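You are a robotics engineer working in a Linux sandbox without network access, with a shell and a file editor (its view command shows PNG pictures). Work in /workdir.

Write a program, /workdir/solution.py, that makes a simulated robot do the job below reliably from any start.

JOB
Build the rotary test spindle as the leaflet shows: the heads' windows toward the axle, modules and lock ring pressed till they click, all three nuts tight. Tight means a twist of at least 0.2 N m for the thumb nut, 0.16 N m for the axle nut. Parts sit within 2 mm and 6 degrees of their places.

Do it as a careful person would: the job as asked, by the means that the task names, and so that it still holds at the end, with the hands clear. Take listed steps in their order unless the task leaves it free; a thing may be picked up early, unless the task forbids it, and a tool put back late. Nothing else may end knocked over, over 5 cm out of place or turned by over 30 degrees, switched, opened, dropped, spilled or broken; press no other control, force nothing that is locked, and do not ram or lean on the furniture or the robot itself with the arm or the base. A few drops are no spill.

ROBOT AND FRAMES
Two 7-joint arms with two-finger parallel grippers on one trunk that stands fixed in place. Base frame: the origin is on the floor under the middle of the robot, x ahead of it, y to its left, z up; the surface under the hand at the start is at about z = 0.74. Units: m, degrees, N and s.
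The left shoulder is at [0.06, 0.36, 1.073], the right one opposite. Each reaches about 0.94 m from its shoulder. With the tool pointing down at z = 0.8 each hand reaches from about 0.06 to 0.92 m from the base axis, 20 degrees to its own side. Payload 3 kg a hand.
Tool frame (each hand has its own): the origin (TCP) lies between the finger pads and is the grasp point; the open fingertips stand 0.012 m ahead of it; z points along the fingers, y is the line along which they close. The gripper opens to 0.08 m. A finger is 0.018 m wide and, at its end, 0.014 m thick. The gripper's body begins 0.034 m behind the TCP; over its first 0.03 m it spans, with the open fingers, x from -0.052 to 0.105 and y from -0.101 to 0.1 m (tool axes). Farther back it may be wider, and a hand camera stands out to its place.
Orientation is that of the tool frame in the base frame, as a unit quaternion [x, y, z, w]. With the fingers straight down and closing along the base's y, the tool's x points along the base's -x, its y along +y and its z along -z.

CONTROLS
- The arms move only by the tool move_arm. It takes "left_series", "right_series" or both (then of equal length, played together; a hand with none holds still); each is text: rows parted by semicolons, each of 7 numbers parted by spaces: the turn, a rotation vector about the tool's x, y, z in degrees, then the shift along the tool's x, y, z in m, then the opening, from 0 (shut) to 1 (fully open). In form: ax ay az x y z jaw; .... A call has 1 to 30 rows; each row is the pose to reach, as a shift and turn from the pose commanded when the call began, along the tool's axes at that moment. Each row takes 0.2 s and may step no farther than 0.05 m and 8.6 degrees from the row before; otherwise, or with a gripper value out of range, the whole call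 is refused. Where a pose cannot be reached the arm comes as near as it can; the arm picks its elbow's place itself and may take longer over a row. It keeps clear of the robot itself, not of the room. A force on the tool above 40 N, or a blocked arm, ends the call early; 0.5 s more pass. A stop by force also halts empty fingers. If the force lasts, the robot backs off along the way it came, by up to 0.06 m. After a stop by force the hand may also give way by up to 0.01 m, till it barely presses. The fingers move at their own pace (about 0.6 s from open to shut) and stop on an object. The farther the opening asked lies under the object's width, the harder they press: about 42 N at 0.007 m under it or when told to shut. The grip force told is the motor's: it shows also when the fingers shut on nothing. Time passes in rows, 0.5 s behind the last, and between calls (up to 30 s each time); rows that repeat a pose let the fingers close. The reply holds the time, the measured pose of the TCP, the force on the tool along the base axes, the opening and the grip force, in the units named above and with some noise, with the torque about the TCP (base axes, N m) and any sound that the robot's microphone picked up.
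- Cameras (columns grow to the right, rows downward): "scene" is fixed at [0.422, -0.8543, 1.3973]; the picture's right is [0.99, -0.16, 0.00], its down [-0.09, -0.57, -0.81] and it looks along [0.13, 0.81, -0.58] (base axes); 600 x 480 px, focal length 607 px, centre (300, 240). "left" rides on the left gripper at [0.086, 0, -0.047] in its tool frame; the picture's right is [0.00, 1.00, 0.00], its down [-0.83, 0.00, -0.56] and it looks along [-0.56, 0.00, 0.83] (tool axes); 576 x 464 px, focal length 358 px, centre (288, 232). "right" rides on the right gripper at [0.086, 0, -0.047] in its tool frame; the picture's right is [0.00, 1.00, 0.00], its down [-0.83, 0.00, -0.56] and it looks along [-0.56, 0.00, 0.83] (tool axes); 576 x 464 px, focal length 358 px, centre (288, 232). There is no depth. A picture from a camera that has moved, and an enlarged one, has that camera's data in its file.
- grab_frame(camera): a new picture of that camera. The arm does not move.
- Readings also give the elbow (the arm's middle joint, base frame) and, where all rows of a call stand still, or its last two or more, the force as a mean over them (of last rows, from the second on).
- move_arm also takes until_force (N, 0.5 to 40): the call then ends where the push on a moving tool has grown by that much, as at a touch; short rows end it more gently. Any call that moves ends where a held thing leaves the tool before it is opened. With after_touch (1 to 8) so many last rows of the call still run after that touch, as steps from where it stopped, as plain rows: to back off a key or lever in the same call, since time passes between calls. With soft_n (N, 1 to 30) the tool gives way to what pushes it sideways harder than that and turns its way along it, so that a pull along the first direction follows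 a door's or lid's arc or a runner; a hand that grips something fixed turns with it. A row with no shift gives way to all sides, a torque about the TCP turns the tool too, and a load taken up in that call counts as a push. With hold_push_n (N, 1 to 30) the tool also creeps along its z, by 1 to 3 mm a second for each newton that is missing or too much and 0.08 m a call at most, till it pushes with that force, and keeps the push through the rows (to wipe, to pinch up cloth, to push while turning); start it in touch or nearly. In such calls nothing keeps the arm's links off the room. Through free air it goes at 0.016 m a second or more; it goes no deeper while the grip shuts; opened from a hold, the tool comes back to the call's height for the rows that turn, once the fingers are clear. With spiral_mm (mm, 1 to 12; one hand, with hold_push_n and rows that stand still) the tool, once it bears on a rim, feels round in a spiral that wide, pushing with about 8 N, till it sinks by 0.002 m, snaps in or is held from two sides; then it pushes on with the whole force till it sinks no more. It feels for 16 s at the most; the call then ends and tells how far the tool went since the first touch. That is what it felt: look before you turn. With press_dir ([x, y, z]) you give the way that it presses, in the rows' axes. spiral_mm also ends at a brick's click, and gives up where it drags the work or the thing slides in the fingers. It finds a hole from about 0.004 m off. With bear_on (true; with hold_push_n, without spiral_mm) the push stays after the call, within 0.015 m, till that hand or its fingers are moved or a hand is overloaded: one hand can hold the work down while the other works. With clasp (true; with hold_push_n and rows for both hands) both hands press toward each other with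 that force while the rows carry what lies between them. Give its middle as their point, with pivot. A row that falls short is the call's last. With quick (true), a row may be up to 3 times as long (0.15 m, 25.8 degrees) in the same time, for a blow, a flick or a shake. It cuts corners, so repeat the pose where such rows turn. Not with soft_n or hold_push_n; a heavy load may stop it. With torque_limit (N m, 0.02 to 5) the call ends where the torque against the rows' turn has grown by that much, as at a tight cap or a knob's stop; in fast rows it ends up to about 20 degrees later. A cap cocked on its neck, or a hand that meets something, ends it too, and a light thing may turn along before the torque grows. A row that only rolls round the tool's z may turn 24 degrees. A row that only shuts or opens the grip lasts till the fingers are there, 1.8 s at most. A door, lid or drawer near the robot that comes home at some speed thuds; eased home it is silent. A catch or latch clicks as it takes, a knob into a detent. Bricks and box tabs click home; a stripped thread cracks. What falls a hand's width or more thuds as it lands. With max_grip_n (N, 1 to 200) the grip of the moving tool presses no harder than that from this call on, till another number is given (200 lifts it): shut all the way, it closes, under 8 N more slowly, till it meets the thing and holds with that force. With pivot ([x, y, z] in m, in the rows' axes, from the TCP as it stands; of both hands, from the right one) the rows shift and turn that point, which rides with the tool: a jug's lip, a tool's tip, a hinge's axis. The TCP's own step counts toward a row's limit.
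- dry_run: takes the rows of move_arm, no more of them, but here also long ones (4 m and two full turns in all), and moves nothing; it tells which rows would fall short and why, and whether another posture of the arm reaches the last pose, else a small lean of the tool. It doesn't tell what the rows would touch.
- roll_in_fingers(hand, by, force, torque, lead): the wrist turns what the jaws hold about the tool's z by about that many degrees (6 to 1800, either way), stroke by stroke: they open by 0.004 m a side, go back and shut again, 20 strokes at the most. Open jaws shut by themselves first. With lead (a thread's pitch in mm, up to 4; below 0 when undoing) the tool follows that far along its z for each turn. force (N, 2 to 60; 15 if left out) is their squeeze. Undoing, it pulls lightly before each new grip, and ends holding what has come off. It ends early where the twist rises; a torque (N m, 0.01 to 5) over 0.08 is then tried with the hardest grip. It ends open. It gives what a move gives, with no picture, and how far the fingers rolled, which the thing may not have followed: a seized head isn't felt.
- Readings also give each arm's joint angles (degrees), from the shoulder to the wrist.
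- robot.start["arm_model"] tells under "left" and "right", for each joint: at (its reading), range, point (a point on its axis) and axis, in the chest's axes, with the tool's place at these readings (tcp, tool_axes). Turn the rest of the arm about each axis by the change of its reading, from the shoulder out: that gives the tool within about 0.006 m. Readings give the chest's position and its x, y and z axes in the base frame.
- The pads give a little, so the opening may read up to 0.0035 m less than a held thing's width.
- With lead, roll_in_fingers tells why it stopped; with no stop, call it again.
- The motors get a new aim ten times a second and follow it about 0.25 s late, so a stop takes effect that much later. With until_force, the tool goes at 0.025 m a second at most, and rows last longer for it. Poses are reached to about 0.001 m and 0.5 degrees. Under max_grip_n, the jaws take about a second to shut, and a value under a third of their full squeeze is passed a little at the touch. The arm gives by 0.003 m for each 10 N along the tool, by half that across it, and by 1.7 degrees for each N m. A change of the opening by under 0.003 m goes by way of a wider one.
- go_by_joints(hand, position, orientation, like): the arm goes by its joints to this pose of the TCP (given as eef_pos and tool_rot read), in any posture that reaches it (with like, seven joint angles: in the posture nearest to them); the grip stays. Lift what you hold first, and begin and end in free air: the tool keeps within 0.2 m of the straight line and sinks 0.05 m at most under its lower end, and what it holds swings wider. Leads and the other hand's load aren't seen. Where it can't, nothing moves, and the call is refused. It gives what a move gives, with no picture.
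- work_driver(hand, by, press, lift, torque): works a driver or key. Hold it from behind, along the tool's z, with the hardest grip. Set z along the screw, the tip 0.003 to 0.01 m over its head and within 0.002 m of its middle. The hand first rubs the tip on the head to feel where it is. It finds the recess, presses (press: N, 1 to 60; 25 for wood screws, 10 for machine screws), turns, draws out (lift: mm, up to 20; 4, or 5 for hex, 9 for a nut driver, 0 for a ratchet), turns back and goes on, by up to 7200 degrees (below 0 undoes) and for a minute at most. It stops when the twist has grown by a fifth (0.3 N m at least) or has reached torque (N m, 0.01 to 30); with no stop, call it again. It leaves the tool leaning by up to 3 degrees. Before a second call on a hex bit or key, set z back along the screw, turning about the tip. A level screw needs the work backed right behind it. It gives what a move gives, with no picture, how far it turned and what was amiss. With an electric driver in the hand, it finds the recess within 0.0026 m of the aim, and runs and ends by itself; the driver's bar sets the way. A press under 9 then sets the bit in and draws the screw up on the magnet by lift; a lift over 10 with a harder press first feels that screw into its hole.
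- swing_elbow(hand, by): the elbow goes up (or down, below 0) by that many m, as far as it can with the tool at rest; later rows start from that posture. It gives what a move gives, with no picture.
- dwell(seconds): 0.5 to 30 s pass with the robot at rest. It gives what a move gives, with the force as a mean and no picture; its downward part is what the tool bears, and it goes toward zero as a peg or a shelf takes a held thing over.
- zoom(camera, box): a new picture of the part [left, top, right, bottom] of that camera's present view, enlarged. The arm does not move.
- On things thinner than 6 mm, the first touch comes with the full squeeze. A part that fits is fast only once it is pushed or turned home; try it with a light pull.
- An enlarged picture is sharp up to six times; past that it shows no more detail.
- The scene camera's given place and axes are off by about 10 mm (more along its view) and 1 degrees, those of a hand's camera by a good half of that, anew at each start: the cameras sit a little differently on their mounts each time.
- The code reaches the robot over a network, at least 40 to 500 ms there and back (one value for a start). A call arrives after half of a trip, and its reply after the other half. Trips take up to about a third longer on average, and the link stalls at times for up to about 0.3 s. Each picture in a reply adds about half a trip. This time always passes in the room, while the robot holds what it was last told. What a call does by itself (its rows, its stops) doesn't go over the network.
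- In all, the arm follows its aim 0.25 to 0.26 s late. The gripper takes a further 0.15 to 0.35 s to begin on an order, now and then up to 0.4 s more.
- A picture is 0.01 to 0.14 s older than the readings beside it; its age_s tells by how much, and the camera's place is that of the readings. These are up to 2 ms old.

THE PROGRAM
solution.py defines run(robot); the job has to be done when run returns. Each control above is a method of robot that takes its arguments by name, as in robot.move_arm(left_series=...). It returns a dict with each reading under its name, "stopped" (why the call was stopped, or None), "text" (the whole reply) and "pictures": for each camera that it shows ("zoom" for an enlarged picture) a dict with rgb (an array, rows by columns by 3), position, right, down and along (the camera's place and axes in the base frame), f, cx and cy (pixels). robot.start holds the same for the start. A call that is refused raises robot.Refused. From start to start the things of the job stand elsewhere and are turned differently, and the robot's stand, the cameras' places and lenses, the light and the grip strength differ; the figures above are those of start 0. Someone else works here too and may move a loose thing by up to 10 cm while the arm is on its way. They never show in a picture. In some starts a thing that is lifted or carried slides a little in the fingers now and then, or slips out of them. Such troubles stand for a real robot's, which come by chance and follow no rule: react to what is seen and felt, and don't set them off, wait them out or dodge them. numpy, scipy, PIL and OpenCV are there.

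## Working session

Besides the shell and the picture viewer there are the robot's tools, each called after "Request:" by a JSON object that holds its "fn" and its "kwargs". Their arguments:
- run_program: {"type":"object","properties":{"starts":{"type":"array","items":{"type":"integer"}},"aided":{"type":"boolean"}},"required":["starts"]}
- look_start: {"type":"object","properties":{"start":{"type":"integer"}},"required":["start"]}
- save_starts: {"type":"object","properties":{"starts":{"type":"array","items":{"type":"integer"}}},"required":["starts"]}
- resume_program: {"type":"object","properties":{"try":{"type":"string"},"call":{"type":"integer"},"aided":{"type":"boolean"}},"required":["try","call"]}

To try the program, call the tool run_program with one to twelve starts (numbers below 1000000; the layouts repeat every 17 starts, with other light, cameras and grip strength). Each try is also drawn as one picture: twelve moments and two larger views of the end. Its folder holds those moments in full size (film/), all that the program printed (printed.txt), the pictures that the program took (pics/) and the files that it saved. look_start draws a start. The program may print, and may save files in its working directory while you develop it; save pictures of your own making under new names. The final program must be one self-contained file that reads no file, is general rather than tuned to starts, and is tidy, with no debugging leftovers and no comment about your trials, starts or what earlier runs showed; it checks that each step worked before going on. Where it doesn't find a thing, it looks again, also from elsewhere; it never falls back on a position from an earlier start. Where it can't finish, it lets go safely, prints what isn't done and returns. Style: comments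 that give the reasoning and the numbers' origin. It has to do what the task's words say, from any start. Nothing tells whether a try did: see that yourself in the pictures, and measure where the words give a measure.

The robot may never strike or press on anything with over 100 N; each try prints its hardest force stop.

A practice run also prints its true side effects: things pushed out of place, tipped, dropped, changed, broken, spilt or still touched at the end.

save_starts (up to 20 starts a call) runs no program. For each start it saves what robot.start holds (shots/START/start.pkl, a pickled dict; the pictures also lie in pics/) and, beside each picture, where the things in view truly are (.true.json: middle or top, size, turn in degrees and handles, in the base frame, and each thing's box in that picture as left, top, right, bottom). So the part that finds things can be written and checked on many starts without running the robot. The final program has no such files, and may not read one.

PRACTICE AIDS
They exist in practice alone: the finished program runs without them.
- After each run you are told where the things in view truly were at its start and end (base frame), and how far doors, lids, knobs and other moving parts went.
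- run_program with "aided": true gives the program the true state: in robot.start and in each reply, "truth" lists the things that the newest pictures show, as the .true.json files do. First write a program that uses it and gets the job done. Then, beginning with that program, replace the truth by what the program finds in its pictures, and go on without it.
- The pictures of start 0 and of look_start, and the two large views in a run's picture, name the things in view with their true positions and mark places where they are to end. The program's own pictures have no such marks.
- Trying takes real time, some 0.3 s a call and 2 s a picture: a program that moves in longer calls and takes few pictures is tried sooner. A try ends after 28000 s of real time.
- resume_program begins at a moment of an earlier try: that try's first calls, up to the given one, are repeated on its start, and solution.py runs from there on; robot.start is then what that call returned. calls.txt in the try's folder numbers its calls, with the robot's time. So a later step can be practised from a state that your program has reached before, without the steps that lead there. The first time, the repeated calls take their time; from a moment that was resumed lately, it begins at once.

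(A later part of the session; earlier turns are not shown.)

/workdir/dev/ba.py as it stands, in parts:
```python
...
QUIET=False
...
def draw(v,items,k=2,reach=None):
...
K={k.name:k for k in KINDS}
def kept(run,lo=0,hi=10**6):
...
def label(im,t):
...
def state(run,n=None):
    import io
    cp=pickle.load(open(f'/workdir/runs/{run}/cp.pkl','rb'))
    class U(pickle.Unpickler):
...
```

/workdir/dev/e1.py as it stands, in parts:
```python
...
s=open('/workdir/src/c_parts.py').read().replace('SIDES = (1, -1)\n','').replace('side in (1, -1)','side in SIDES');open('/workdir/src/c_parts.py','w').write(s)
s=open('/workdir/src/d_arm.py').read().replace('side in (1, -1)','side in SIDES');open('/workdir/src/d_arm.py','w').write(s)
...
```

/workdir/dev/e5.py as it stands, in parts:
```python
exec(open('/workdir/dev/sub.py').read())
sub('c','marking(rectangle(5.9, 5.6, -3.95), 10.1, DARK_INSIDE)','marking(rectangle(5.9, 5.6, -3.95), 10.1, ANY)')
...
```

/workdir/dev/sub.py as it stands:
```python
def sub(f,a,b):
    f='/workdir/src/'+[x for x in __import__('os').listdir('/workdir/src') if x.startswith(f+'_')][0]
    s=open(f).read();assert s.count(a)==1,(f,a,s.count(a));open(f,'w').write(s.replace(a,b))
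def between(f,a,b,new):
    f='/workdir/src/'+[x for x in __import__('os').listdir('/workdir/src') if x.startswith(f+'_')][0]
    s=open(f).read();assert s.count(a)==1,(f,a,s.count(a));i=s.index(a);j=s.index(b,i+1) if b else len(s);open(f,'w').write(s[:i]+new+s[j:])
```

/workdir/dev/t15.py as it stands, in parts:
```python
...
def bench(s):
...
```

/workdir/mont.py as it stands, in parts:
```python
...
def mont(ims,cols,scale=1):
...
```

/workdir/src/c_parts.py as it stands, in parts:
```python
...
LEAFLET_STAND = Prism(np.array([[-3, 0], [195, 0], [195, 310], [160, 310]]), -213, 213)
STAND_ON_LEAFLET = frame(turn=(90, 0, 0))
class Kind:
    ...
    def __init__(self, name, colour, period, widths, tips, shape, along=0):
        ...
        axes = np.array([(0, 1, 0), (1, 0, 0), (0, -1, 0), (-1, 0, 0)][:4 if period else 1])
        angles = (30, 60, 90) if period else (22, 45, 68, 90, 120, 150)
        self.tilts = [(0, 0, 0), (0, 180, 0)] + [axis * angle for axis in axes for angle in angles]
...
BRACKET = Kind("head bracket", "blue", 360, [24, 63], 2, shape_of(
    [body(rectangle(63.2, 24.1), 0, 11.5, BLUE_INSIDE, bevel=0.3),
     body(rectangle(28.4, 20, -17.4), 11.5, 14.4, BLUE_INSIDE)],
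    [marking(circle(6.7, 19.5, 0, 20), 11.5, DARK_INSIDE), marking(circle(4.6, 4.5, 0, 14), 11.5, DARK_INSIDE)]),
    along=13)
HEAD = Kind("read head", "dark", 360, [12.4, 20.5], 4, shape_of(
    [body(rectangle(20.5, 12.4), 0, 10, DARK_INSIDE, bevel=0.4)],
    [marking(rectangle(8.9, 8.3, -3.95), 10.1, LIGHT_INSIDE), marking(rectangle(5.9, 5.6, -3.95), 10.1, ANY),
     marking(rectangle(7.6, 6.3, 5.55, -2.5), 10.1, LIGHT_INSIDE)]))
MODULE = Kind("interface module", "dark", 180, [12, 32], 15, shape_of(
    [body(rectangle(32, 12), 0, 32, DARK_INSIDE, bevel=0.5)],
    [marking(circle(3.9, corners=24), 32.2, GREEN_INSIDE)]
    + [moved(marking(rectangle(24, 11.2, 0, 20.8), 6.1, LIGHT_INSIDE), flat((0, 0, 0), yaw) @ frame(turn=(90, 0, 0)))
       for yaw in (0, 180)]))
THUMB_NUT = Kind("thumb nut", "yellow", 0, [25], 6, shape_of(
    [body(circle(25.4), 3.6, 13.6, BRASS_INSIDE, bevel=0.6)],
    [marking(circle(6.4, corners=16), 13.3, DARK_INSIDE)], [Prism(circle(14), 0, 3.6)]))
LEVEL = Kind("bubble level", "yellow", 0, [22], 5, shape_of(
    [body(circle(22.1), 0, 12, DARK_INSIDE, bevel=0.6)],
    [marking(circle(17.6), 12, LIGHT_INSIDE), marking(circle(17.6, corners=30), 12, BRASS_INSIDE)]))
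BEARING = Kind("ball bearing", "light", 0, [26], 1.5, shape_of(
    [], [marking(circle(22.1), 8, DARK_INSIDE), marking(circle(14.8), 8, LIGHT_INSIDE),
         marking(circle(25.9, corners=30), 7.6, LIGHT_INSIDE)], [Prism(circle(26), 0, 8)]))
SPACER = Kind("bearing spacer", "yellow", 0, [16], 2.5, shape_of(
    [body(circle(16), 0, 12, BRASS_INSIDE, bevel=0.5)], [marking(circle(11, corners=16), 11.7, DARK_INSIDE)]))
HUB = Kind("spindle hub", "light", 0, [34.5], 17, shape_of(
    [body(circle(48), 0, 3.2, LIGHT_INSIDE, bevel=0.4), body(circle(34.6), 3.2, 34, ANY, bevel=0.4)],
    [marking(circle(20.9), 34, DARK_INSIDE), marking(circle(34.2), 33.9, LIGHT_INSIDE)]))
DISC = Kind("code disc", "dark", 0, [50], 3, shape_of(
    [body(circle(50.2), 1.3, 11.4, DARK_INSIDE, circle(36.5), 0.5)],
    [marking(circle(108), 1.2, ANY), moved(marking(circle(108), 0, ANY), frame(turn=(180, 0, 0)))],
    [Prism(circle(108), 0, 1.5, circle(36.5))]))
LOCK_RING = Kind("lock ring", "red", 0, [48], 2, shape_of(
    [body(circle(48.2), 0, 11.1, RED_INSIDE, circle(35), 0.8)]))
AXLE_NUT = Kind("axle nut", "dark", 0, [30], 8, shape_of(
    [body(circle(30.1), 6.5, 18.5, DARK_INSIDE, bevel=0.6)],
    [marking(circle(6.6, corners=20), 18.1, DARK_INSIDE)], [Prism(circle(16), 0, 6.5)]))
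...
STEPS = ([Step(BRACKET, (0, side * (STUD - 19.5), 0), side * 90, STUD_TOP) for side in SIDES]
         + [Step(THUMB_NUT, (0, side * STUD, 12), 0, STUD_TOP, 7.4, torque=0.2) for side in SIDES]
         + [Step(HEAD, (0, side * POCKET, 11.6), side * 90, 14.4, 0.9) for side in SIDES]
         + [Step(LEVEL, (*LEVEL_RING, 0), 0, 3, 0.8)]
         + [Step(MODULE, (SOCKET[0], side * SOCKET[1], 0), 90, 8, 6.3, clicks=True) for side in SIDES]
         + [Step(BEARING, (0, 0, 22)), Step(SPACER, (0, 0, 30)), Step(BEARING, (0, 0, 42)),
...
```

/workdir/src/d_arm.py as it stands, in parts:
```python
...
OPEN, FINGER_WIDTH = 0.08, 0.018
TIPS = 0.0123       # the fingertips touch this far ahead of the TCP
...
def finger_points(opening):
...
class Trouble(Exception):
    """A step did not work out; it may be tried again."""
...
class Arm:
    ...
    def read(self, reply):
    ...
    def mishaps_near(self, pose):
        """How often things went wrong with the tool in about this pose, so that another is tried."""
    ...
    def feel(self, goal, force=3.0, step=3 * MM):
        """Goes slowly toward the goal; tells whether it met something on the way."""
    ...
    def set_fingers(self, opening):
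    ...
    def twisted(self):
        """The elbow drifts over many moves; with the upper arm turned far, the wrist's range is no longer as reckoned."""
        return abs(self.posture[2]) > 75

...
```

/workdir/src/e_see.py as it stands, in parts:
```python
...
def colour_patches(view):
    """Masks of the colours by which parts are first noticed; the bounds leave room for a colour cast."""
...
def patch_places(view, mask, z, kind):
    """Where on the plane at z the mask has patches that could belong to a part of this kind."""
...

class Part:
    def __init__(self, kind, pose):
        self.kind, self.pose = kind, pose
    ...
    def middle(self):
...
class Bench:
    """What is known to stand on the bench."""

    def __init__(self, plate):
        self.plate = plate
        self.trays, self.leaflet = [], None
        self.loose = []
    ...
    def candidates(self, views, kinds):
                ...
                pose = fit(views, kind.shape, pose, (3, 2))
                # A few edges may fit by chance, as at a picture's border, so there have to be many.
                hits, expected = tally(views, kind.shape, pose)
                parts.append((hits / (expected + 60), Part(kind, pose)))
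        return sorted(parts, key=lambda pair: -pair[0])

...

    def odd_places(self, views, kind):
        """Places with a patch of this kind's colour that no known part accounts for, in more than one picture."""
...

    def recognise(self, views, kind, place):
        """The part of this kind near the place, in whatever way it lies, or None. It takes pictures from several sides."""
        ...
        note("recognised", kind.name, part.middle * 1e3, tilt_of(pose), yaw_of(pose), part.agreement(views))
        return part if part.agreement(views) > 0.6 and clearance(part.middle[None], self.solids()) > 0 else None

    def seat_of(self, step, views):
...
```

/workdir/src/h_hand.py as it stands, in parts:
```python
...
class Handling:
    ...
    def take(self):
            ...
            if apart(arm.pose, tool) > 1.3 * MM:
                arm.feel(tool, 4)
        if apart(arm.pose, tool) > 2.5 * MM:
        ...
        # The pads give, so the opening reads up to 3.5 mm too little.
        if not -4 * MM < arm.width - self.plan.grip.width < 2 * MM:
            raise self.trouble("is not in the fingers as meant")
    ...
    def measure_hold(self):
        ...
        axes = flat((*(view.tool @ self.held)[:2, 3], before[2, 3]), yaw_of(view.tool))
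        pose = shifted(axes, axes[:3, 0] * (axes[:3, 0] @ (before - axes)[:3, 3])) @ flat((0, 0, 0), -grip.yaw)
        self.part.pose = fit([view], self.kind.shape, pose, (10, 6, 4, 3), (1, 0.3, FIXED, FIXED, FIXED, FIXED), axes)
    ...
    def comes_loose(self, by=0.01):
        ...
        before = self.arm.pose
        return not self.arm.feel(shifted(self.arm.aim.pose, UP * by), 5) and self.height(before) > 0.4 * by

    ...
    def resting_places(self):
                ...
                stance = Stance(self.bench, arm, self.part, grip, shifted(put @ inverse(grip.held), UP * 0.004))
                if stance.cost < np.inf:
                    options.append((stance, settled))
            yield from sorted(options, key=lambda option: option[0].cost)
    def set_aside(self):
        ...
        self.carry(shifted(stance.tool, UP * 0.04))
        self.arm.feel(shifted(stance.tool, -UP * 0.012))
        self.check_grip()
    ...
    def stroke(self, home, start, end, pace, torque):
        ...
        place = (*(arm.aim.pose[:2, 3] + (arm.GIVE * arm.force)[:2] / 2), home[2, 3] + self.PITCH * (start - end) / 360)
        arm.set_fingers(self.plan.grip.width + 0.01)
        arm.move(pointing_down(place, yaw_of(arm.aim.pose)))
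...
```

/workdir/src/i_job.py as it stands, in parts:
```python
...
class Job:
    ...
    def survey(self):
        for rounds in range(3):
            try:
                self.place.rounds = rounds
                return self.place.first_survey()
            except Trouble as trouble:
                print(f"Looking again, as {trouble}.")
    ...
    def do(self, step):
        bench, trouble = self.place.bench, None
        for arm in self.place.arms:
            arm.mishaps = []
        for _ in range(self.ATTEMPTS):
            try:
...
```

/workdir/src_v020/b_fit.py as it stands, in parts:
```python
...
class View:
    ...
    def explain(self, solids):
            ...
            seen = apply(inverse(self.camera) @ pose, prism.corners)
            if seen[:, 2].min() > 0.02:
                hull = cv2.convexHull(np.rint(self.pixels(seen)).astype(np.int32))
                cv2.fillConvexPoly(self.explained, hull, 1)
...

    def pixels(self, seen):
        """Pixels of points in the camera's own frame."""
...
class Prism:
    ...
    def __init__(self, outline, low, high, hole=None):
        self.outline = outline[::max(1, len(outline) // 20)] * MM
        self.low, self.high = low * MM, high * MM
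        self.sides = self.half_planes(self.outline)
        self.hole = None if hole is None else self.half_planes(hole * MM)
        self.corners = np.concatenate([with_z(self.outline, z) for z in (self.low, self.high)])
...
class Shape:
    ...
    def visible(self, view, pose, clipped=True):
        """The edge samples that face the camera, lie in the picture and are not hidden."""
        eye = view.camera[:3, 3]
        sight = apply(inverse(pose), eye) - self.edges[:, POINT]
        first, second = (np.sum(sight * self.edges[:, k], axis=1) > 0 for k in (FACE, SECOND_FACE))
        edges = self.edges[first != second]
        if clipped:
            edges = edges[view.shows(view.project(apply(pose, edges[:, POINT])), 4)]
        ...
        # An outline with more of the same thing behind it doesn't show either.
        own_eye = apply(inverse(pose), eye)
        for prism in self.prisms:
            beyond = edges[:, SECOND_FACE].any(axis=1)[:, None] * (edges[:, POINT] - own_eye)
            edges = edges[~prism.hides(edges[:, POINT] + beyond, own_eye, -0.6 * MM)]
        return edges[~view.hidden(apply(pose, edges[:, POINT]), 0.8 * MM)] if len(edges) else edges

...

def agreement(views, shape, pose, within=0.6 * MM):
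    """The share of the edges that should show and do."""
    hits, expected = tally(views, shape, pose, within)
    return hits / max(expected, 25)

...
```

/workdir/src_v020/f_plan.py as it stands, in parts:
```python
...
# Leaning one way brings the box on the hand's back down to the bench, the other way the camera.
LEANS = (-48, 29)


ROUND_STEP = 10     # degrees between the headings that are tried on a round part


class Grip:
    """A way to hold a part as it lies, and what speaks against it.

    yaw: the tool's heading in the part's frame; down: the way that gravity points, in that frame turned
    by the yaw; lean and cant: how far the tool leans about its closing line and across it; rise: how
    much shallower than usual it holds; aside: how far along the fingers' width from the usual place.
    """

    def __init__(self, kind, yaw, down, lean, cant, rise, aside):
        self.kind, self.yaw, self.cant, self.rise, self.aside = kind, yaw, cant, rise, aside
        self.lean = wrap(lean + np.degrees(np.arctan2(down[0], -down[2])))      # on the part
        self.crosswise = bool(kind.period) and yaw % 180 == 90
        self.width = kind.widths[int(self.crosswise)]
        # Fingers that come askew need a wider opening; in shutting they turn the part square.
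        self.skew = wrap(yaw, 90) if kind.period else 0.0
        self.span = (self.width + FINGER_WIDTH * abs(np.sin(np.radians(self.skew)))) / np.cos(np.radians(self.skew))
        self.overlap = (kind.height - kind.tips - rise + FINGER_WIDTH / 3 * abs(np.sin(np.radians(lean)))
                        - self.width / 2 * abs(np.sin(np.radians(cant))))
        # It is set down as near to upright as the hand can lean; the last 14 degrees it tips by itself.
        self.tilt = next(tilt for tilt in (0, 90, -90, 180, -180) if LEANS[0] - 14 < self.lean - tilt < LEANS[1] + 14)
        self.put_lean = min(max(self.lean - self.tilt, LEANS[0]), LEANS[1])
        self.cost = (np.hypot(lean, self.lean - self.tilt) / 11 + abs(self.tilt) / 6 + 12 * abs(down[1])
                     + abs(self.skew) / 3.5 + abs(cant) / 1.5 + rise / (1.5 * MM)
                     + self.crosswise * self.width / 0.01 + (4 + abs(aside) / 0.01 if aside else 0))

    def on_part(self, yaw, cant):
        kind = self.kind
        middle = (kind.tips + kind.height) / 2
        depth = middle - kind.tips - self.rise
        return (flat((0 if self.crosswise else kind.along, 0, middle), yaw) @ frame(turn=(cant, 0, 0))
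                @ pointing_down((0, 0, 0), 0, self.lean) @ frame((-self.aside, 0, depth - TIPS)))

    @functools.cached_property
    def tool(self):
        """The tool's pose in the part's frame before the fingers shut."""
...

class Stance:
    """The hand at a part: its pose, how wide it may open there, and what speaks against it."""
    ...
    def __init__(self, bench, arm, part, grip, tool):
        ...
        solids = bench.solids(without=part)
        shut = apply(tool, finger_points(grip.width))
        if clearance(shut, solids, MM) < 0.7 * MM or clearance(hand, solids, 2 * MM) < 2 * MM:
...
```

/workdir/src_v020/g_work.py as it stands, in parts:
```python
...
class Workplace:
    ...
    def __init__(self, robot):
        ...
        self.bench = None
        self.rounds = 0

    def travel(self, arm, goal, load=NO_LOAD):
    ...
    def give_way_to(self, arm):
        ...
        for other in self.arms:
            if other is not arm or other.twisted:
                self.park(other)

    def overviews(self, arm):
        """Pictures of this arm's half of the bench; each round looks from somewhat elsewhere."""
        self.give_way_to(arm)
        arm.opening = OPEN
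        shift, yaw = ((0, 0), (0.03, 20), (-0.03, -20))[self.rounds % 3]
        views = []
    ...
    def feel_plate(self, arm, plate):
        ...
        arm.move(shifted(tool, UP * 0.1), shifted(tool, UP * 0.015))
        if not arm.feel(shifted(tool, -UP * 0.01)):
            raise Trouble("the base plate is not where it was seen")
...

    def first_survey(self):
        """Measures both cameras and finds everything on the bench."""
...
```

View /workdir/v/a.jpg

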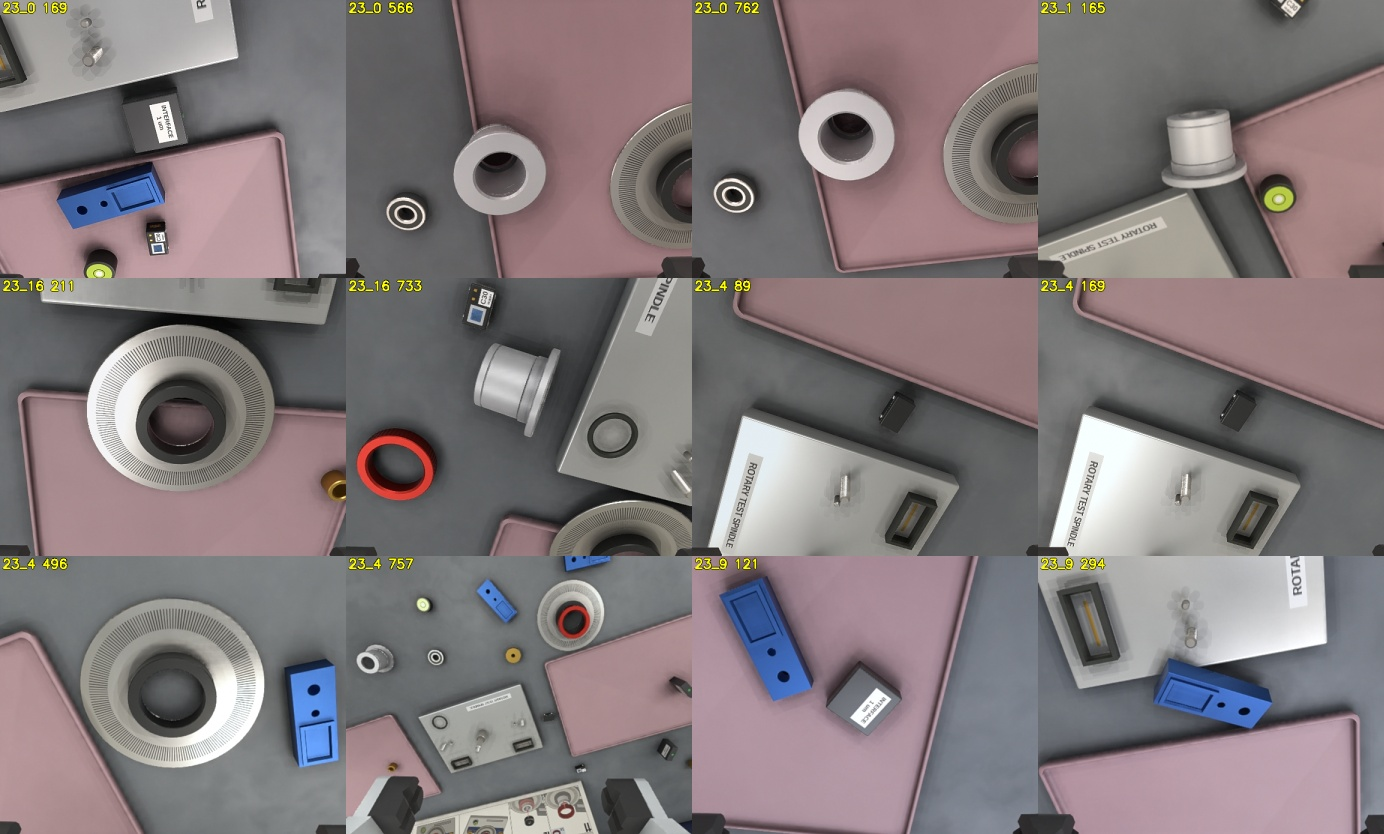

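```bash
cd /workdir && cat > /tmp/e.py <<'E'
exec(open('/workdir/dev/sub.py').read())
sub('b','''            if seen[:, 2].min() > 0.02:
''','''            if seen[:, 2].min() > 0.02 and not prism.sheet:
''')
sub('b','''        self.low, self.high = low * MM, high * MM
''','''        self.low, self.high = low * MM, high * MM
        self.sheet = high - low < 1.8       # the disc's blade, which is a background to other things
''')
sub('b','''        eye = view.camera[:3, 3]
        sight = apply(inverse(pose), eye) - self.edges[:, POINT]
        first, second = (np.sum(sight * self.edges[:, k], axis=1) > 0 for k in (FACE, SECOND_FACE))
        edges = self.edges[first != second]
''','''        eye = apply(inverse(pose), view.camera[:3, 3])
        sight = unit(eye - self.edges[:, POINT])
        first, second = (np.sum(sight * self.edges[:, k], axis=1) for k in (FACE, SECOND_FACE))
        # Seen from under 15 degrees, markings merge with the outline.
        edges = self.edges[np.where(self.edges[:, SECOND_FACE].any(axis=1), first * second < 0, first > 0.25)]
''')
sub('b','''        own_eye = apply(inverse(pose), eye)
        for prism in self.prisms:
            beyond = edges[:, SECOND_FACE].any(axis=1)[:, None] * (edges[:, POINT] - own_eye)
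            edges = edges[~prism.hides(edges[:, POINT] + beyond, own_eye, -0.6 * MM)]
''','''        for prism in self.prisms:
            outline = edges[:, SECOND_FACE].any(axis=1, keepdims=True) & (not prism.sheet)
            edges = edges[~prism.hides(edges[:, POINT] + outline * (edges[:, POINT] - eye), eye, -0.6 * MM)]
''')
sub('b','''    def pixels(self, seen):''','''    def changes(self, earlier, z):
        """A mask of what an earlier picture from the same place did not show, and one of its explained pixels."""
        grid = np.moveaxis(np.indices(self.rgb.shape[:2])[::-1], 0, -1)
        pixels = earlier.project(self.on_plane(grid, z)).astype(np.float32)
        old = earlier.colours(pixels)
        old *= np.median(self.smooth / (old + 1), axis=(0, 1))      # the exposure may differ
        near = np.ones((7, 7), np.uint8)                            # so may the place, by a few pixels
        excess = np.maximum(self.smooth - 1.1 * cv2.dilate(old, near), 0.9 * cv2.erode(old, near) - self.smooth)
        return excess.max(axis=2) > 8, cv2.remap(earlier.explained, pixels, None, cv2.INTER_NEAREST) > 0

    def pixels(self, seen):''')
sub('c','(22, 45, 68, 90, 120, 150)','(10, 25, 43, 65, 90, 103, 130, 160)')
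E
python3 /tmp/e.py; cat > dev/t27.py <<'E'
# extract recognition cases to a small file
exec(open('/workdir/dev/ba.py').read())
C=[('023_start0',169,MODULE,(642,107)),('023_start0',101,SPACER,(664,-44)),('023_start0',471,AXLE_NUT,(636,-43)),('023_start0',566,HUB,(584,-325)),('023_start0',762,HUB,(599,-323)),('023_start1',169,HUB,(509,154)),('023_start1',894,MODULE,(460,59)),('023_start16',213,DISC,(613,-229)),('023_start16',735,HUB,(499,-121)),('023_start16',818,HUB,(499,-121)),('023_start16',658,MODULE,(618,177)),('023_start3',186,BRACKET,(623,135)),('023_start3',137,DISC,(648,-237)),('023_start3',82,THUMB_NUT,(591,75)),('023_start4',89,HEAD,(674,9)),('023_start4',129,HEAD,(674,9)),('023_start4',169,HEAD,(674,9)),('023_start4',206,HEAD,(674,9)),('023_start4',616,DISC,(513,92)),('023_start4',386,LEVEL,(579,-131)),('023_start9',294,BRACKET,(606,149)),('023_start9',368,HEAD,(579,163)),('023_start16',83,HEAD,(617,-92))]
out=[]
for run,n,kind,xy in C:
    b=state(run,n+14)['place'].bench;place=np.r_[np.array(xy)*MM,b.z+0.014]
    b.loose=[p for p in b.loose if not(p.kind is kind and length((p.middle-place)[:2])<0.02)]
    raw=[e for e in pickle.load(open(f'/workdir/runs/{run}/kept.pkl','rb')) if e[1]=='close' and n-6<e[0]<=n]
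    out.append((run,n,kind.name,place,b.plate,b.trays,b.leaflet,[(p.kind.name,p.pose) for p in b.loose],raw))
pickle.dump(out,open('/workdir/dev/rec.pkl','wb'))
E
python3 dev/t27.py; cat >> dev/ba.py <<'E'
Prism.sheet=False
def unraw(e):
    d=e[2];v=View.__new__(View);v.__dict__.update(d);v.rgb=v.rgb.astype(np.float32);v.smooth=cv2.GaussianBlur(v.rgb,(0,0),0.7);h=[]
    for pd,q in d['hiding']:
        p=Prism.__new__(Prism);p.__dict__=pd;h.append((p,q))
    v.hiding=h;v.explained=np.zeros(v.rgb.shape[:2],np.uint8);return v
E
cat > dev/t28.py <<'E'
exec(open('/workdir/dev/ba.py').read())
np.set_printoptions(precision=0);ims=[];rng=np.random.default_rng(int(sys.argv[1]))
last=[]
def note(*a): last[:]=a
for i,(run,n,name,place,plate,trays,leaflet,loose,raw) in enumerate(pickle.load(open('/workdir/dev/rec.pkl','rb'))):
    if len(sys.argv)>2 and name.split()[-1] not in sys.argv[2:]: continue
    b=Bench(plate);b.trays=trays;b.leaflet=leaflet;b.loose=[Part(K[k],p) for k,p in loose]
    vs=[v for v in map(unraw,raw) if length(v.project(place)-v.size/2)<150]
    t=time.time();p=b.recognise(vs,K[name],place+np.r_[rng.uniform(-.012,.012,2),0])
    print(i,name[-6:],len(vs),place[:2]*1e3,last[2],'t%.0f %.2f'%(last[3],last[5]),'ok' if p else 'NONE','%.0fs'%(time.time()-t))
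    if p: ims.append(label(draw(vs[0],[(p.kind.shape,p.pose)],1)[100:-100,130:-130],str(i)))
cv2.imwrite('/workdir/v/a.jpg',mont(ims,6,0.75))
E
python3 dev/t28.py 0
```

```text
0 module 3 [642. 107.] [642. 107. 746.] t90 0.81 ok 5s
1 spacer 3 [664. -44.] [664. -44. 764.] t90 0.94 ok 4s
2 le nut 3 [636. -43.] [636. -43. 767.] t39 0.96 ok 4s
3 le hub 3 [ 584. -325.] [ 584. -325.  763.] t172 0.94 ok 3s
4 le hub 3 [ 599. -323.] [ 599. -323.  761.] t180 0.86 ok 3s
5 le hub 2 [509. 154.] [512. 153. 760.] t103 0.83 ok 2s
6 module 3 [460.  59.] [460.  59. 755.] t90 0.88 ok 4s
7 e disc 2 [ 613. -229.] [ 614. -230.  753.] t4 0.89 ok 2s
8 le hub 2 [ 499. -121.] [ 499. -121.  760.] t103 0.83 ok 2s
9 le hub 3 [ 499. -121.] [ 499. -121.  760.] t102 0.80 ok 3s
10 module 3 [618. 177.] [618. 177. 750.] t91 0.99 ok 4s
11 racket 3 [623. 135.] [623. 135. 762.] t15 0.87 ok 4s
12 e disc 3 [ 648. -237.] [ 649. -237.  750.] t0 0.84 ok 3s
13 mb nut 3 [591.  75.] [591.  75. 763.] t0 0.92 ok 3s
14 d head 3 [674.   9.] [674.   9. 745.] t177 0.85 ok 5s
15 d head 3 [674.   9.] [674.   9. 745.] t177 0.90 ok 5s
16 d head 3 [674.   9.] [674.   9. 745.] t176 0.89 ok 5s
17 d head 3 [674.   9.] [674.   9. 745.] t177 0.90 ok 5s
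18 e disc 3 [513.  92.] [513.  92. 746.] t0 0.70 ok 4s
19  level 3 [ 579. -131.] [ 579. -131.  746.] t0 0.81 ok 4s
20 racket 3 [606. 149.] [606. 149. 757.] t23 0.78 ok 5s
21 d head 3 [579. 163.] [579. 163. 745.] t0 0.82 ok 5s
22 d head 3 [617. -92.] [617. -92. 761.] t0 0.97 ok 6s
```

```bash
cd /workdir && cat > /tmp/e.py <<'E'
exec(open('/workdir/dev/sub.py').read())
between('e','''    def odd_places(''','''    def recognise(''','''    def odd_places(self, views, first_views, kind):
        """Places where more than one picture shows something that no known part accounts for, the likeliest first.

        That is where the bench has changed since the first pictures, or has a patch of this kind's colour; best both.
        """
        places, weights = [], []
        for view, first in zip(views, first_views):
            view.explain(self.known_solids())
            coloured = colour_patches(view)[kind.colour]
            changed, vacated = view.changes(first, self.z)
            for mask, weight in ((changed & coloured, 3), (changed & ~vacated, 2), (coloured, 1)):
                found = list(patch_places(view, mask, self.z + self.LYING, kind))
                places, weights = places + found, weights + [weight] * len(found)
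        places = np.reshape(places, (-1, 3))
        groups = [near for near in length(places[:, None] - places[None]) < 0.018 if near.sum() > 1]
        return [places[near].mean(axis=0) for near in sorted(groups, key=lambda near: -(near @ weights))]

''')
sub('e','''    """What is known to stand on the bench."""

''','''    """What is known to stand on the bench."""

    LYING = 0.014       # a fallen part's middle is within 0.02 m of this height over the bench

''')
E
python3 /tmp/e.py; cat > dev/t29.py <<'E'
exec(open('/workdir/dev/ba.py').read())
np.set_printoptions(precision=0);QUIET=True
C=[('023_start0',169,MODULE,(642,107)),('023_start0',101,SPACER,(664,-44)),('023_start0',471,AXLE_NUT,(636,-43)),('023_start0',566,HUB,(584,-325)),('023_start1',179,HUB,(509,154)),('023_start16',183,DISC,(613,-229)),('023_start16',768,HUB,(499,-121)),('023_start3',186,BRACKET,(623,135)),('023_start3',318,BEARING,(481,-165)),('023_start4',89,HEAD,(674,9)),('023_start4',386,LEVEL,(579,-131)),('023_start4',793,LOCK_RING,(520,92)),('023_start9',368,HEAD,(579,163)),('023_start9',233,SPACER,(655,-93))]
ims=[]
for run,n,kind,xy in C:
    raw=[e for e in pickle.load(open(f'/workdir/runs/{run}/kept.pkl','rb')) if e[1]=='survey']
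    cp=sorted(pickle.load(open(f'/workdir/runs/{run}/cp.pkl','rb')))
    d=state(run,cp[0]);first=[unraw(e).mounted(d['place'].arms[i//5].mount) for i,e in enumerate([e for e in raw if e[0]<=cp[0]][-10:])]
    for v in first: v.explain(d['place'].bench.known_solids())
    vs=[]
    for f in first:
        c=[e for e in raw if e[0]>n-72 and e[0]>cp[0] and apart(e[2]['tool'],f.tool)<0.015]
        if c: vs.append((c[0][0],unraw(c[0])))
    if len(vs)<10: print(run,n,'none');continue
    m=max(a for a,_ in vs);vs=[v for _,v in vs]
    b=state(run,min(c for c in cp+[10**6] if c>=m))['place'].bench
    here=[p for p in b.loose if p.kind is kind and length(p.middle[:2]*1e3-xy)<20]
    gone=here or [p for p in b.loose if p.kind is kind and all(apart(p.pose,o.pose)>.004 for o in d['place'].bench.loose)]
    b.loose=[p for p in b.loose if p not in gone]
    for v in vs: v.hiding.append((LEAFLET_STAND, b.leaflet @ STAND_ON_LEAFLET))
    t=time.time();o=b.odd_places(vs,first,kind);u=[]
    for p in o:
        if all(length(p-q)>0.03 for q in u): u.append(p)
    print(run[4:],n,m,kind.name[-6:],[g.middle[:2]*1e3 for g in gone] or xy,len(u),*[p[:2]*1e3 for p in u[:4]],'%.1fs'%(time.time()-t))
    if kind is HUB:
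        k=4;ch,va=vs[k].changes(first[k],b.z);im=vs[k].rgb.astype(np.uint8)[...,::-1].copy();im[ch&~va&(vs[k].explained==0)]=(0,255,0);ims.append(im)
cv2.imwrite('/workdir/v/a.jpg',mont(ims,3,0.75))
E
python3 dev/t29.py
```

```text
start0 169 190 module [array([642., 107.])] 11 [638. 101.] [590. 233.] [584. -11.] [ 649. -126.] 0.6s
start0 101 190 spacer [array([520., -60.])] 2 [517. -59.] [589. 233.] 0.5s
start0 471 531 le nut [array([470.,   1.])] 20 [638. 101.] [469.  -1.] [ 591. -354.] [582. 244.] 0.4s
start0 566 531 le hub [array([ 584., -325.])] 12 [635.  97.] [ 592. -335.] [582. 244.] [470. -20.] 0.5s
start1 179 198 le hub (509, 154) 19 [518. 153.] [1010. -227.] [692. 201.] [638. 118.] 0.4s
start16 183 202 e disc (613, -229) 16 [ 610. -228.] [ 567. -184.] [ 644. -178.] [ 606. -184.] 0.4s
start16 768 788 le hub [array([ 499., -121.])] 24 [ 498. -115.] [ 591. -193.] [469. -86.] [ 643. -179.] 0.4s
start3 186 177 racket [array([623., 135.])] 6 [626. 136.] [ 655. -199.] [ 611. -212.] [525.  42.] 0.4s
023_start3 318 none
start4 89 148 d head [array([674.,   9.])] 16 [665.   7.] [ 833. -209.] [ 581. -305.] [566. 197.] 0.5s
start4 386 377  level [array([ 579., -131.])] 3 [ 576. -132.] [668.   9.] [509. -80.] 0.4s
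start4 793 784 k ring (520, 92) 4 [542.  97.] [668.   9.] [504.  86.] [ 676. -466.] 0.4s
start9 368 361 d head [array([579., 163.])] 28 [573. 161.] [450. 129.] [526. 308.] [426. 183.] 0.4s
start9 233 359 spacer [array([ 470., -240.])] 9 [ 468. -240.] [531. 307.] [597. 306.] [559. 294.] 0.4s
```

View /workdir/v/a.jpg

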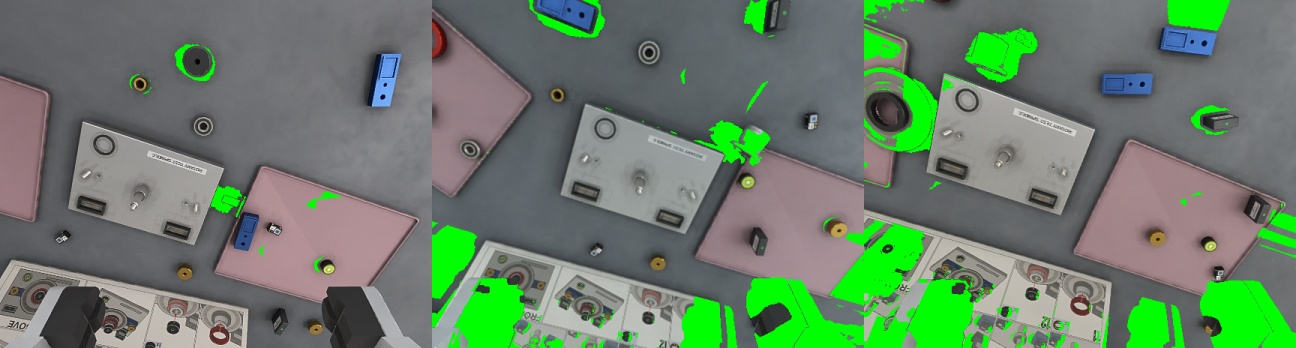

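```bash
cd /workdir && cat > /tmp/e.py <<'E'
exec(open('/workdir/dev/sub.py').read())
between('f','''LEANS = (-48, 29)''','''class Stance:''','''LEANS = (-48, 29)
ROUND_STEP = 10     # degrees between the headings that are tried on a round part
TIPPING = 14        # degrees from which even the slenderest part, the module, tips onto its foot


class Hold:
    """Two opposite faces by which a part can be held: its sides at some heading, or its foot and its top."""

    def __init__(self, kind, yaw, endwise=False):
        self.kind, self.yaw = kind, yaw
        crosswise = bool(kind.period) and yaw % 180 == 90
        self.lengthwise = bool(kind.period) and not crosswise and not endwise
        # The axes lie between the faces, with y across them; the fingertips go `depth` past their origin.
        if endwise:     # a last resort, which gets a fallen part out of a gap but can't stand it up
            self.axes = frame(UP * kind.height / 2, (90, 0, 0)) @ flat((0, 0, 0), yaw)
            self.width, self.depth, self.cost = kind.height, 4.5 * MM, 35
        else:
            self.axes = flat((kind.along * self.lengthwise, 0, (kind.tips + kind.height) / 2), yaw)
            self.width, self.depth = kind.widths[int(crosswise)], (kind.height - kind.tips) / 2
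            self.cost = crosswise * self.width / 0.01
        # A broad foot rights the part from farther; a good half of the angle at which it would topple is used.
        foot = np.abs(kind.corners[kind.corners[:, 2] < MM] @ self.axes[:3, 0]).max()
        self.tipping = max(TIPPING, 0.55 * np.degrees(np.arctan2(foot, kind.height / 2)))

    def asides(self):
        """The places along the faces at which they can be held."""
        along, reach = self.axes[:3, 3] @ self.axes[:3, 0], self.kind.widths[-1] / 2 - 3 * MM
        return [aside for aside in np.array([0, 5, -5, 12, -12, 26, -26]) * MM
                if abs(aside) < 6 * MM or self.lengthwise and abs(along + aside) < reach]


class Grip:
    """A way to take a hold on a part as it lies, and what speaks against it.

    down: the way that gravity points, in the hold's axes; lean and cant: how far the tool leans about
    its closing line and across it; skew: how far it is turned off square; rise: how much shallower
    than usual it holds; aside: how far along the fingers' width from the usual place.
    """

    def __init__(self, hold, down, lean, cant, skew, rise, aside):
        self.hold, self.cant, self.skew, self.rise, self.aside = hold, cant, skew, rise, aside
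        self.lean = wrap(lean + np.degrees(np.arctan2(down[0], -down[2])))      # on the part
        self.overlap = (2 * hold.depth - rise + FINGER_WIDTH / 3 * abs(np.sin(np.radians(lean)))
                        - hold.width / 2 * abs(np.sin(np.radians(cant))))
        # The fingers have to pass the flange of what is upside down, and need more room if they come askew.
        across = max(hold.width, 2 * hold.kind.radius) if down[2] > 0.5 and not hold.kind.period else hold.width
        self.span = (across + FINGER_WIDTH * abs(np.sin(np.radians(skew)))) / np.cos(np.radians(skew))
        # It is set down as near to upright as the hand can lean, and tips the rest by itself.
        self.tilt = next(tilt for tilt, tipping in zip((0, 90, -90, 180, -180), [hold.tipping] + [TIPPING] * 4)
                         if LEANS[0] - tipping < self.lean - tilt < LEANS[1] + tipping)
        self.put_lean = min(max(self.lean - self.tilt, LEANS[0]), LEANS[1])
        self.cost = (hold.cost + np.hypot(lean, self.put_lean) / 11 + abs(self.lean - self.tilt - self.put_lean) / 6
                     + abs(self.tilt) / 6 + 12 * abs(down[1]) + abs(skew) / 3.5 + abs(cant) / 1.5
                     + rise / (1.5 * MM) + (4 + abs(aside) / 0.01 if aside else 0))

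    def on_part(self, skew, cant):
        return (self.hold.axes @ flat((0, 0, 0), skew) @ frame(turn=(cant, 0, 0))
                @ pointing_down((0, 0, 0), 0, self.lean) @ frame((-self.aside, 0, self.hold.depth - self.rise - TIPS)))

    @functools.cached_property
    def tool(self):
        """The tool's pose in the part's frame before the fingers shut."""
        return self.on_part(self.skew, self.cant)

    @property
    def held(self):
        """The part's pose in the tool frame once they have, and have turned it square."""
        return inverse(self.on_part(0, 0))


@functools.lru_cache(maxsize=16)
def grips_of(kind, gravity):
    """All grips on a part, the easiest first. `gravity` is its direction in the part's frame."""
    holds = [Hold(kind, yaw) for yaw in range(0, 360, 90 if kind.period else ROUND_STEP)]
    leans = (0, 8, -8, 15, -15, 22, -22, LEANS[1], -30, -40, LEANS[0])
    grips = []
    for hold in holds + [Hold(kind, yaw, endwise=True) for yaw in (0, 180)]:
        down = np.array(gravity) @ hold.axes[:3, :3]
        if abs(down[1]) < 0.6:      # or the lower finger would have to get under the part
            skews = (0, 15, -15, 30, -30) if hold.lengthwise and gravity[2] < -0.95 else (0,)
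            rises = np.arange(0, hold.depth + 3 * MM, 1.5 * MM)
            choices = itertools.product(leans, (0, 9, -9), skews, rises, hold.asides())
            grips += [Grip(hold, down, *choice) for choice in choices]
    return sorted((grip for grip in grips if grip.overlap > 2.8 * MM and grip.span < OPEN - 4 * MM),
                  key=lambda grip: grip.cost)


''')
sub('f','finger_points(grip.width))','finger_points(grip.hold.width))')
sub('h','arm.width - self.plan.grip.width <','arm.width - self.plan.grip.hold.width <')
sub('h','arm.set_fingers(self.plan.grip.width + 0.01)','arm.set_fingers(self.plan.grip.span + 0.01)')
sub('h','flat((0, 0, 0), -grip.yaw)','flat((0, 0, 0), -grip.hold.yaw)')
sub('h','and self.height(before) > 0.4 * by','and self.height(before) > 1.6 * MM')
sub('h','                if stance.cost < np.inf:\n','                if stance.cost < np.inf and not arm.mishaps_near(stance.tool):\n')
sub('h','self.arm.feel(shifted(stance.tool, -UP * 0.012))','self.arm.feel(shifted(stance.tool, -UP * 0.012), step=2 * MM)')
sub('h','arm.feel(tool, 4)','arm.feel(tool, 4, step=2 * MM)')
sub('d','''        """The elbow drifts over many moves; with the upper arm turned far, the wrist's range is no longer as reckoned."""
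        return abs(self.posture[2]) > 75''','''        """Over many moves the elbow drifts aside, ever faster, till joints come to their ends."""
        return abs(self.posture[2]) > 24''')
sub('g','arm.feel(shifted(tool, -UP * 0.01))','arm.feel(shifted(tool, -UP * 0.01), step=MM)')
sub('g','''            if other is not arm or other.twisted:
''','''            if other is not arm or other.twisted:
''')
sub('g','''        self.rounds = 0
''','''        self.offset = (0, 0)    # how far the lookouts are shifted outward and turned
        self.first_views = []
        self.searched = []      # places that have been looked at in vain for the part in hand
''')
sub('g','''"""Pictures of this arm's half of the bench; each round looks from somewhat elsewhere."""''','''"""Pictures of this arm's half of the bench."""''')
sub('g','shift, yaw = ((0, 0), (0.03, 20), (-0.03, -20))[self.rounds % 3]','shift, yaw = self.offset')
between('g','''    def first_survey(''',None,'''    def first_survey(self, offset):
        """Measures both cameras and finds everything on the bench."""
        self.offset, self.first_views, plate = offset, [], None
        for arm in self.arms:
            far = self.overviews(arm)
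            plate = self.find_mount(arm, far, None if plate is None else plate[2, 3])
            self.first_views += far
        self.bench = Bench(plate)
        self.bench.find_all(self.first_views)
        for view in self.first_views:
            view.explain([solid for part in self.bench.loose for solid in part.solids()])

    def survey_again(self, kind, last_seen):
        """Maps the bench anew, and searches for the parts of this kind that are no longer where they were."""
        bench = self.bench
        views = [view for arm in self.arms for view in self.overviews(arm)]
        if not (bench.follow_plate(views) or bench.follow_plate(views, self.find_plate(views, bench.plate[2, 3]))):
            raise Trouble("the base plate was not found")
        known = [part.pose for part in bench.loose if part.kind is kind]
        missing = bench.find_all(views).count(kind)
        # From afar a part that has fallen over may pass for upright, so none in a new place is trusted yet.
        new = [part for part in bench.loose
               if part.kind is kind and all(apart(part.pose, pose) > 4 * MM for pose in known)]
        bench.loose = [part for part in bench.loose if part not in new]
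        odd = bench.odd_places(views, self.first_views, kind)
        below = np.r_[last_seen[:2], bench.z + bench.LYING]
        self.search(kind, missing + len(new), distinct(odd[:1] + [part.middle for part in new] + [below] + odd))

    def search(self, kind, count, places):
        """Looks closely at the likeliest places for so many parts. Places tried in vain move down the list."""
        ranks = [rank + 3 * sum(length(place - other) < 0.02 for other in self.searched)
                 for rank, place in enumerate(places)]
        for index in np.argsort(ranks)[:6]:
            if not count:
                return
            views = self.close_views(places[index])
            part = views and self.bench.recognise(views, kind, places[index])
            if part:
                self.bench.loose.append(part)
                count -= 1
            else:
                self.searched.append(places[index])
''')
sub('e','''class Part:
''','''def distinct(places):
    """The places, without those that one close look shares with an earlier one."""
    kept = []
    for place in places:
        if all(length(place - other) > 0.03 for other in kept):
            kept.append(place)
    return kept


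class Part:
''')
sub('e','''        return part if part.agreement(views) > 0.6 and clearance(part.middle[None], self.solids()) > 0 else None
''','''        # It must rest on something, and not within it.
        rests = abs(clearance(apply(pose, kind.points), self.solids())) < 4 * MM
        return part if rests and agreement(views, shape, pose, doubt=40) > 0.56 else None
''')
sub('e','''                # A few edges may fit by chance, as at a picture's border, so there have to be many.
                hits, expected = tally(views, kind.shape, pose)
                parts.append((hits / (expected + 60), Part(kind, pose)))
''','''                parts.append((agreement(views, kind.shape, pose, doubt=60), Part(kind, pose)))
''')
sub('b','''def agreement(views, shape, pose, within=0.6 * MM):
    """The share of the edges that should show and do."""
    hits, expected = tally(views, shape, pose, within)
    return hits / max(expected, 25)''','''def agreement(views, shape, pose, within=0.6 * MM, doubt=0):
    """The share of the edges that should show and do. A few may fit by chance; `doubt` adds so many that don't."""
    hits, expected = tally(views, shape, pose, within)
    return hits / max(expected + doubt, 25)''')
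sub('i','''        for rounds in range(3):
            try:
                self.place.rounds = rounds
                return self.place.first_survey()
''','''        for offset in ((0, 0), (0.03, 20), (-0.03, -20), (0.015, 10)):
            try:
                return self.place.first_survey(offset)
''')
sub('i','''        for arm in self.place.arms:
            arm.mishaps = []
''','''        self.place.searched = []
        for arm in self.place.arms:
            arm.mishaps = []
''')
E
python3 /tmp/e.py; cat dev/t15.py | head -30; cat > dev/t30.py <<'E'
exec(open('/workdir/dev/ba.py').read())
np.set_printoptions(precision=0);rng=np.random.default_rng(1);QUIET=True
arms=state('023_start3',41)['place'].arms
for i,(run,n,name,place,plate,trays,leaflet,loose,raw) in enumerate(pickle.load(open('/workdir/dev/rec.pkl','rb'))):
    b=Bench(plate);b.trays=trays;b.leaflet=leaflet;b.loose=[Part(K[k],p) for k,p in loose]
    vs=[v for v in map(unraw,raw) if length(v.project(place)-v.size/2)<150]
    p=b.recognise(vs,K[name],place+np.r_[rng.uniform(-.02,.02,2),0])
    if not p: print(i,name,'NONE');continue
    b.loose.append(p);t=time.time();pl=best_plan(b,arms,p,[s for s in STEPS if s.kind is p.kind][0])
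    print(i,name[-6:],'t%.0f'%tilt_of(p.pose),'rest %.1f'%(1e3*clearance(apply(p.pose,p.kind.points),b.solids(without=p))),pl and '%s w%.0f lean%.0f tilt%d put%.0f rise%.1f cost%.0f %s'%(pl.arm.side,pl.grip.hold.width*1e3,pl.grip.lean,pl.grip.tilt,pl.grip.put_lean,pl.grip.rise*1e3,pl.cost,bool(pl.put)),'%.1fs'%(time.time()-t))
E
python3 dev/t30.py
```

```text
exec(open('/workdir/dev/ba.py').read())
class R: start=pickle.load(open('/workdir/shots/0/start.pkl','rb'))
W=Workplace(R);arms=W.arms
def bench(s):
    P,tr,L,ps=pickle.load(open(f'/workdir/dev/bench{s}.pkl','rb'));B=Bench(P);B.trays=tr;B.leaflet=L;B.loose=[Part(K[n],p) for n,p in ps];return B
if __name__=='__main__' and 't15' in sys.argv[0]:
 for s in [int(a) for a in sys.argv[1:]]:
    B=bench(s);o=[];t=time.time()
    for st in STEPS:
        kind=st.kind
        c=[(best_plan(B,arms,p,st),p) for p in B.loose if p.kind is kind]
        pl,p=min(c,key=lambda x:x[0].cost if x[0] else 99)
        o.append('%s:%s'%(kind.name.split()[-1][:4],'NONE%s'%p.pose[:2,3] if not pl else '%s%s%.0f%s'%('' if pl.put else 'STAGE',pl.arm.side[0],pl.cost,'/%d'%pl.grip.lean if abs(pl.grip.lean)>1 else '')))
        B.loose.remove(p);B.built.append(Part(kind,B.plate@st.seat))
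    print(s,*o,round(time.time()-t),flush=True)
0 module t91 rest -0.1 left w32 lean-0 tilt0 put-0 rise0.0 cost45 False 3.2s
1 spacer t90 rest -0.0 right w16 lean-61 tilt0 put-48 rise1.5 cost19 False 0.1s
2 le nut t39 rest -1.1 left w30 lean-35 tilt0 put-35 rise1.5 cost20 False 2.0s
3 le hub t172 rest -0.3 right w34 lean-150 tilt-90 put-48 rise1.5 cost35 False 0.6s
4 le hub t179 rest -0.3 right w34 lean-152 tilt-90 put-48 rise6.0 cost37 False 0.8s
5 le hub t103 rest -0.5 left w34 lean-74 tilt0 put-48 rise0.0 cost20 False 0.2s
6 module t90 rest -0.6 right w12 lean-61 tilt0 put-48 rise0.0 cost18 False 0.1s
7 e disc t4 rest -0.1 right w50 lean-4 tilt0 put-4 rise0.0 cost11 False 0.2s
8 le hub t103 rest -0.6 right w34 lean-74 tilt0 put-48 rise0.0 cost20 False 0.2s
9 le hub t102 rest -0.4 right w34 lean-73 tilt0 put-48 rise0.0 cost20 False 0.2s
10 module t91 rest -0.8 left w32 lean-62 tilt0 put-48 rise9.0 cost27 False 0.1s
11 racket t15 rest 0.1 left w24 lean-4 tilt0 put-4 rise0.0 cost13 False 0.2s
12 e disc t0 rest 0.0 right w50 lean0 tilt0 put0 rise0.0 cost1 True 0.5s
13 mb nut t0 rest 0.0 left w25 lean0 tilt0 put0 rise0.0 cost1 True 0.5s
14 d head t177 rest -1.0 left w12 lean-149 tilt-90 put-48 rise4.5 cost41 False 0.1s
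15 d head t177 rest -0.9 left w12 lean-179 tilt-180 put1 rise3.0 cost43 False 0.2s
16 d head t176 rest -0.9 left w12 lean-178 tilt-180 put2 rise3.0 cost44 False 0.2s
17 d head t177 rest -0.2 left w12 lean-151 tilt-90 put-48 rise4.5 cost41 False 0.2s
18 e disc t0 rest 0.0 right w50 lean0 tilt0 put0 rise0.0 cost1 True 0.3s
19  level t0 rest 0.0 right w22 lean0 tilt0 put0 rise0.0 cost3 True 0.9s
20 racket t23 rest 0.5 left w24 lean4 tilt0 put4 rise0.0 cost23 False 0.5s
21 d head t0 rest -0.0 left w12 lean0 tilt0 put0 rise0.0 cost2 True 0.2s
22 d head t0 rest -0.0 right w20 lean15 tilt0 put15 rise0.0 cost16 False 0.3s
```

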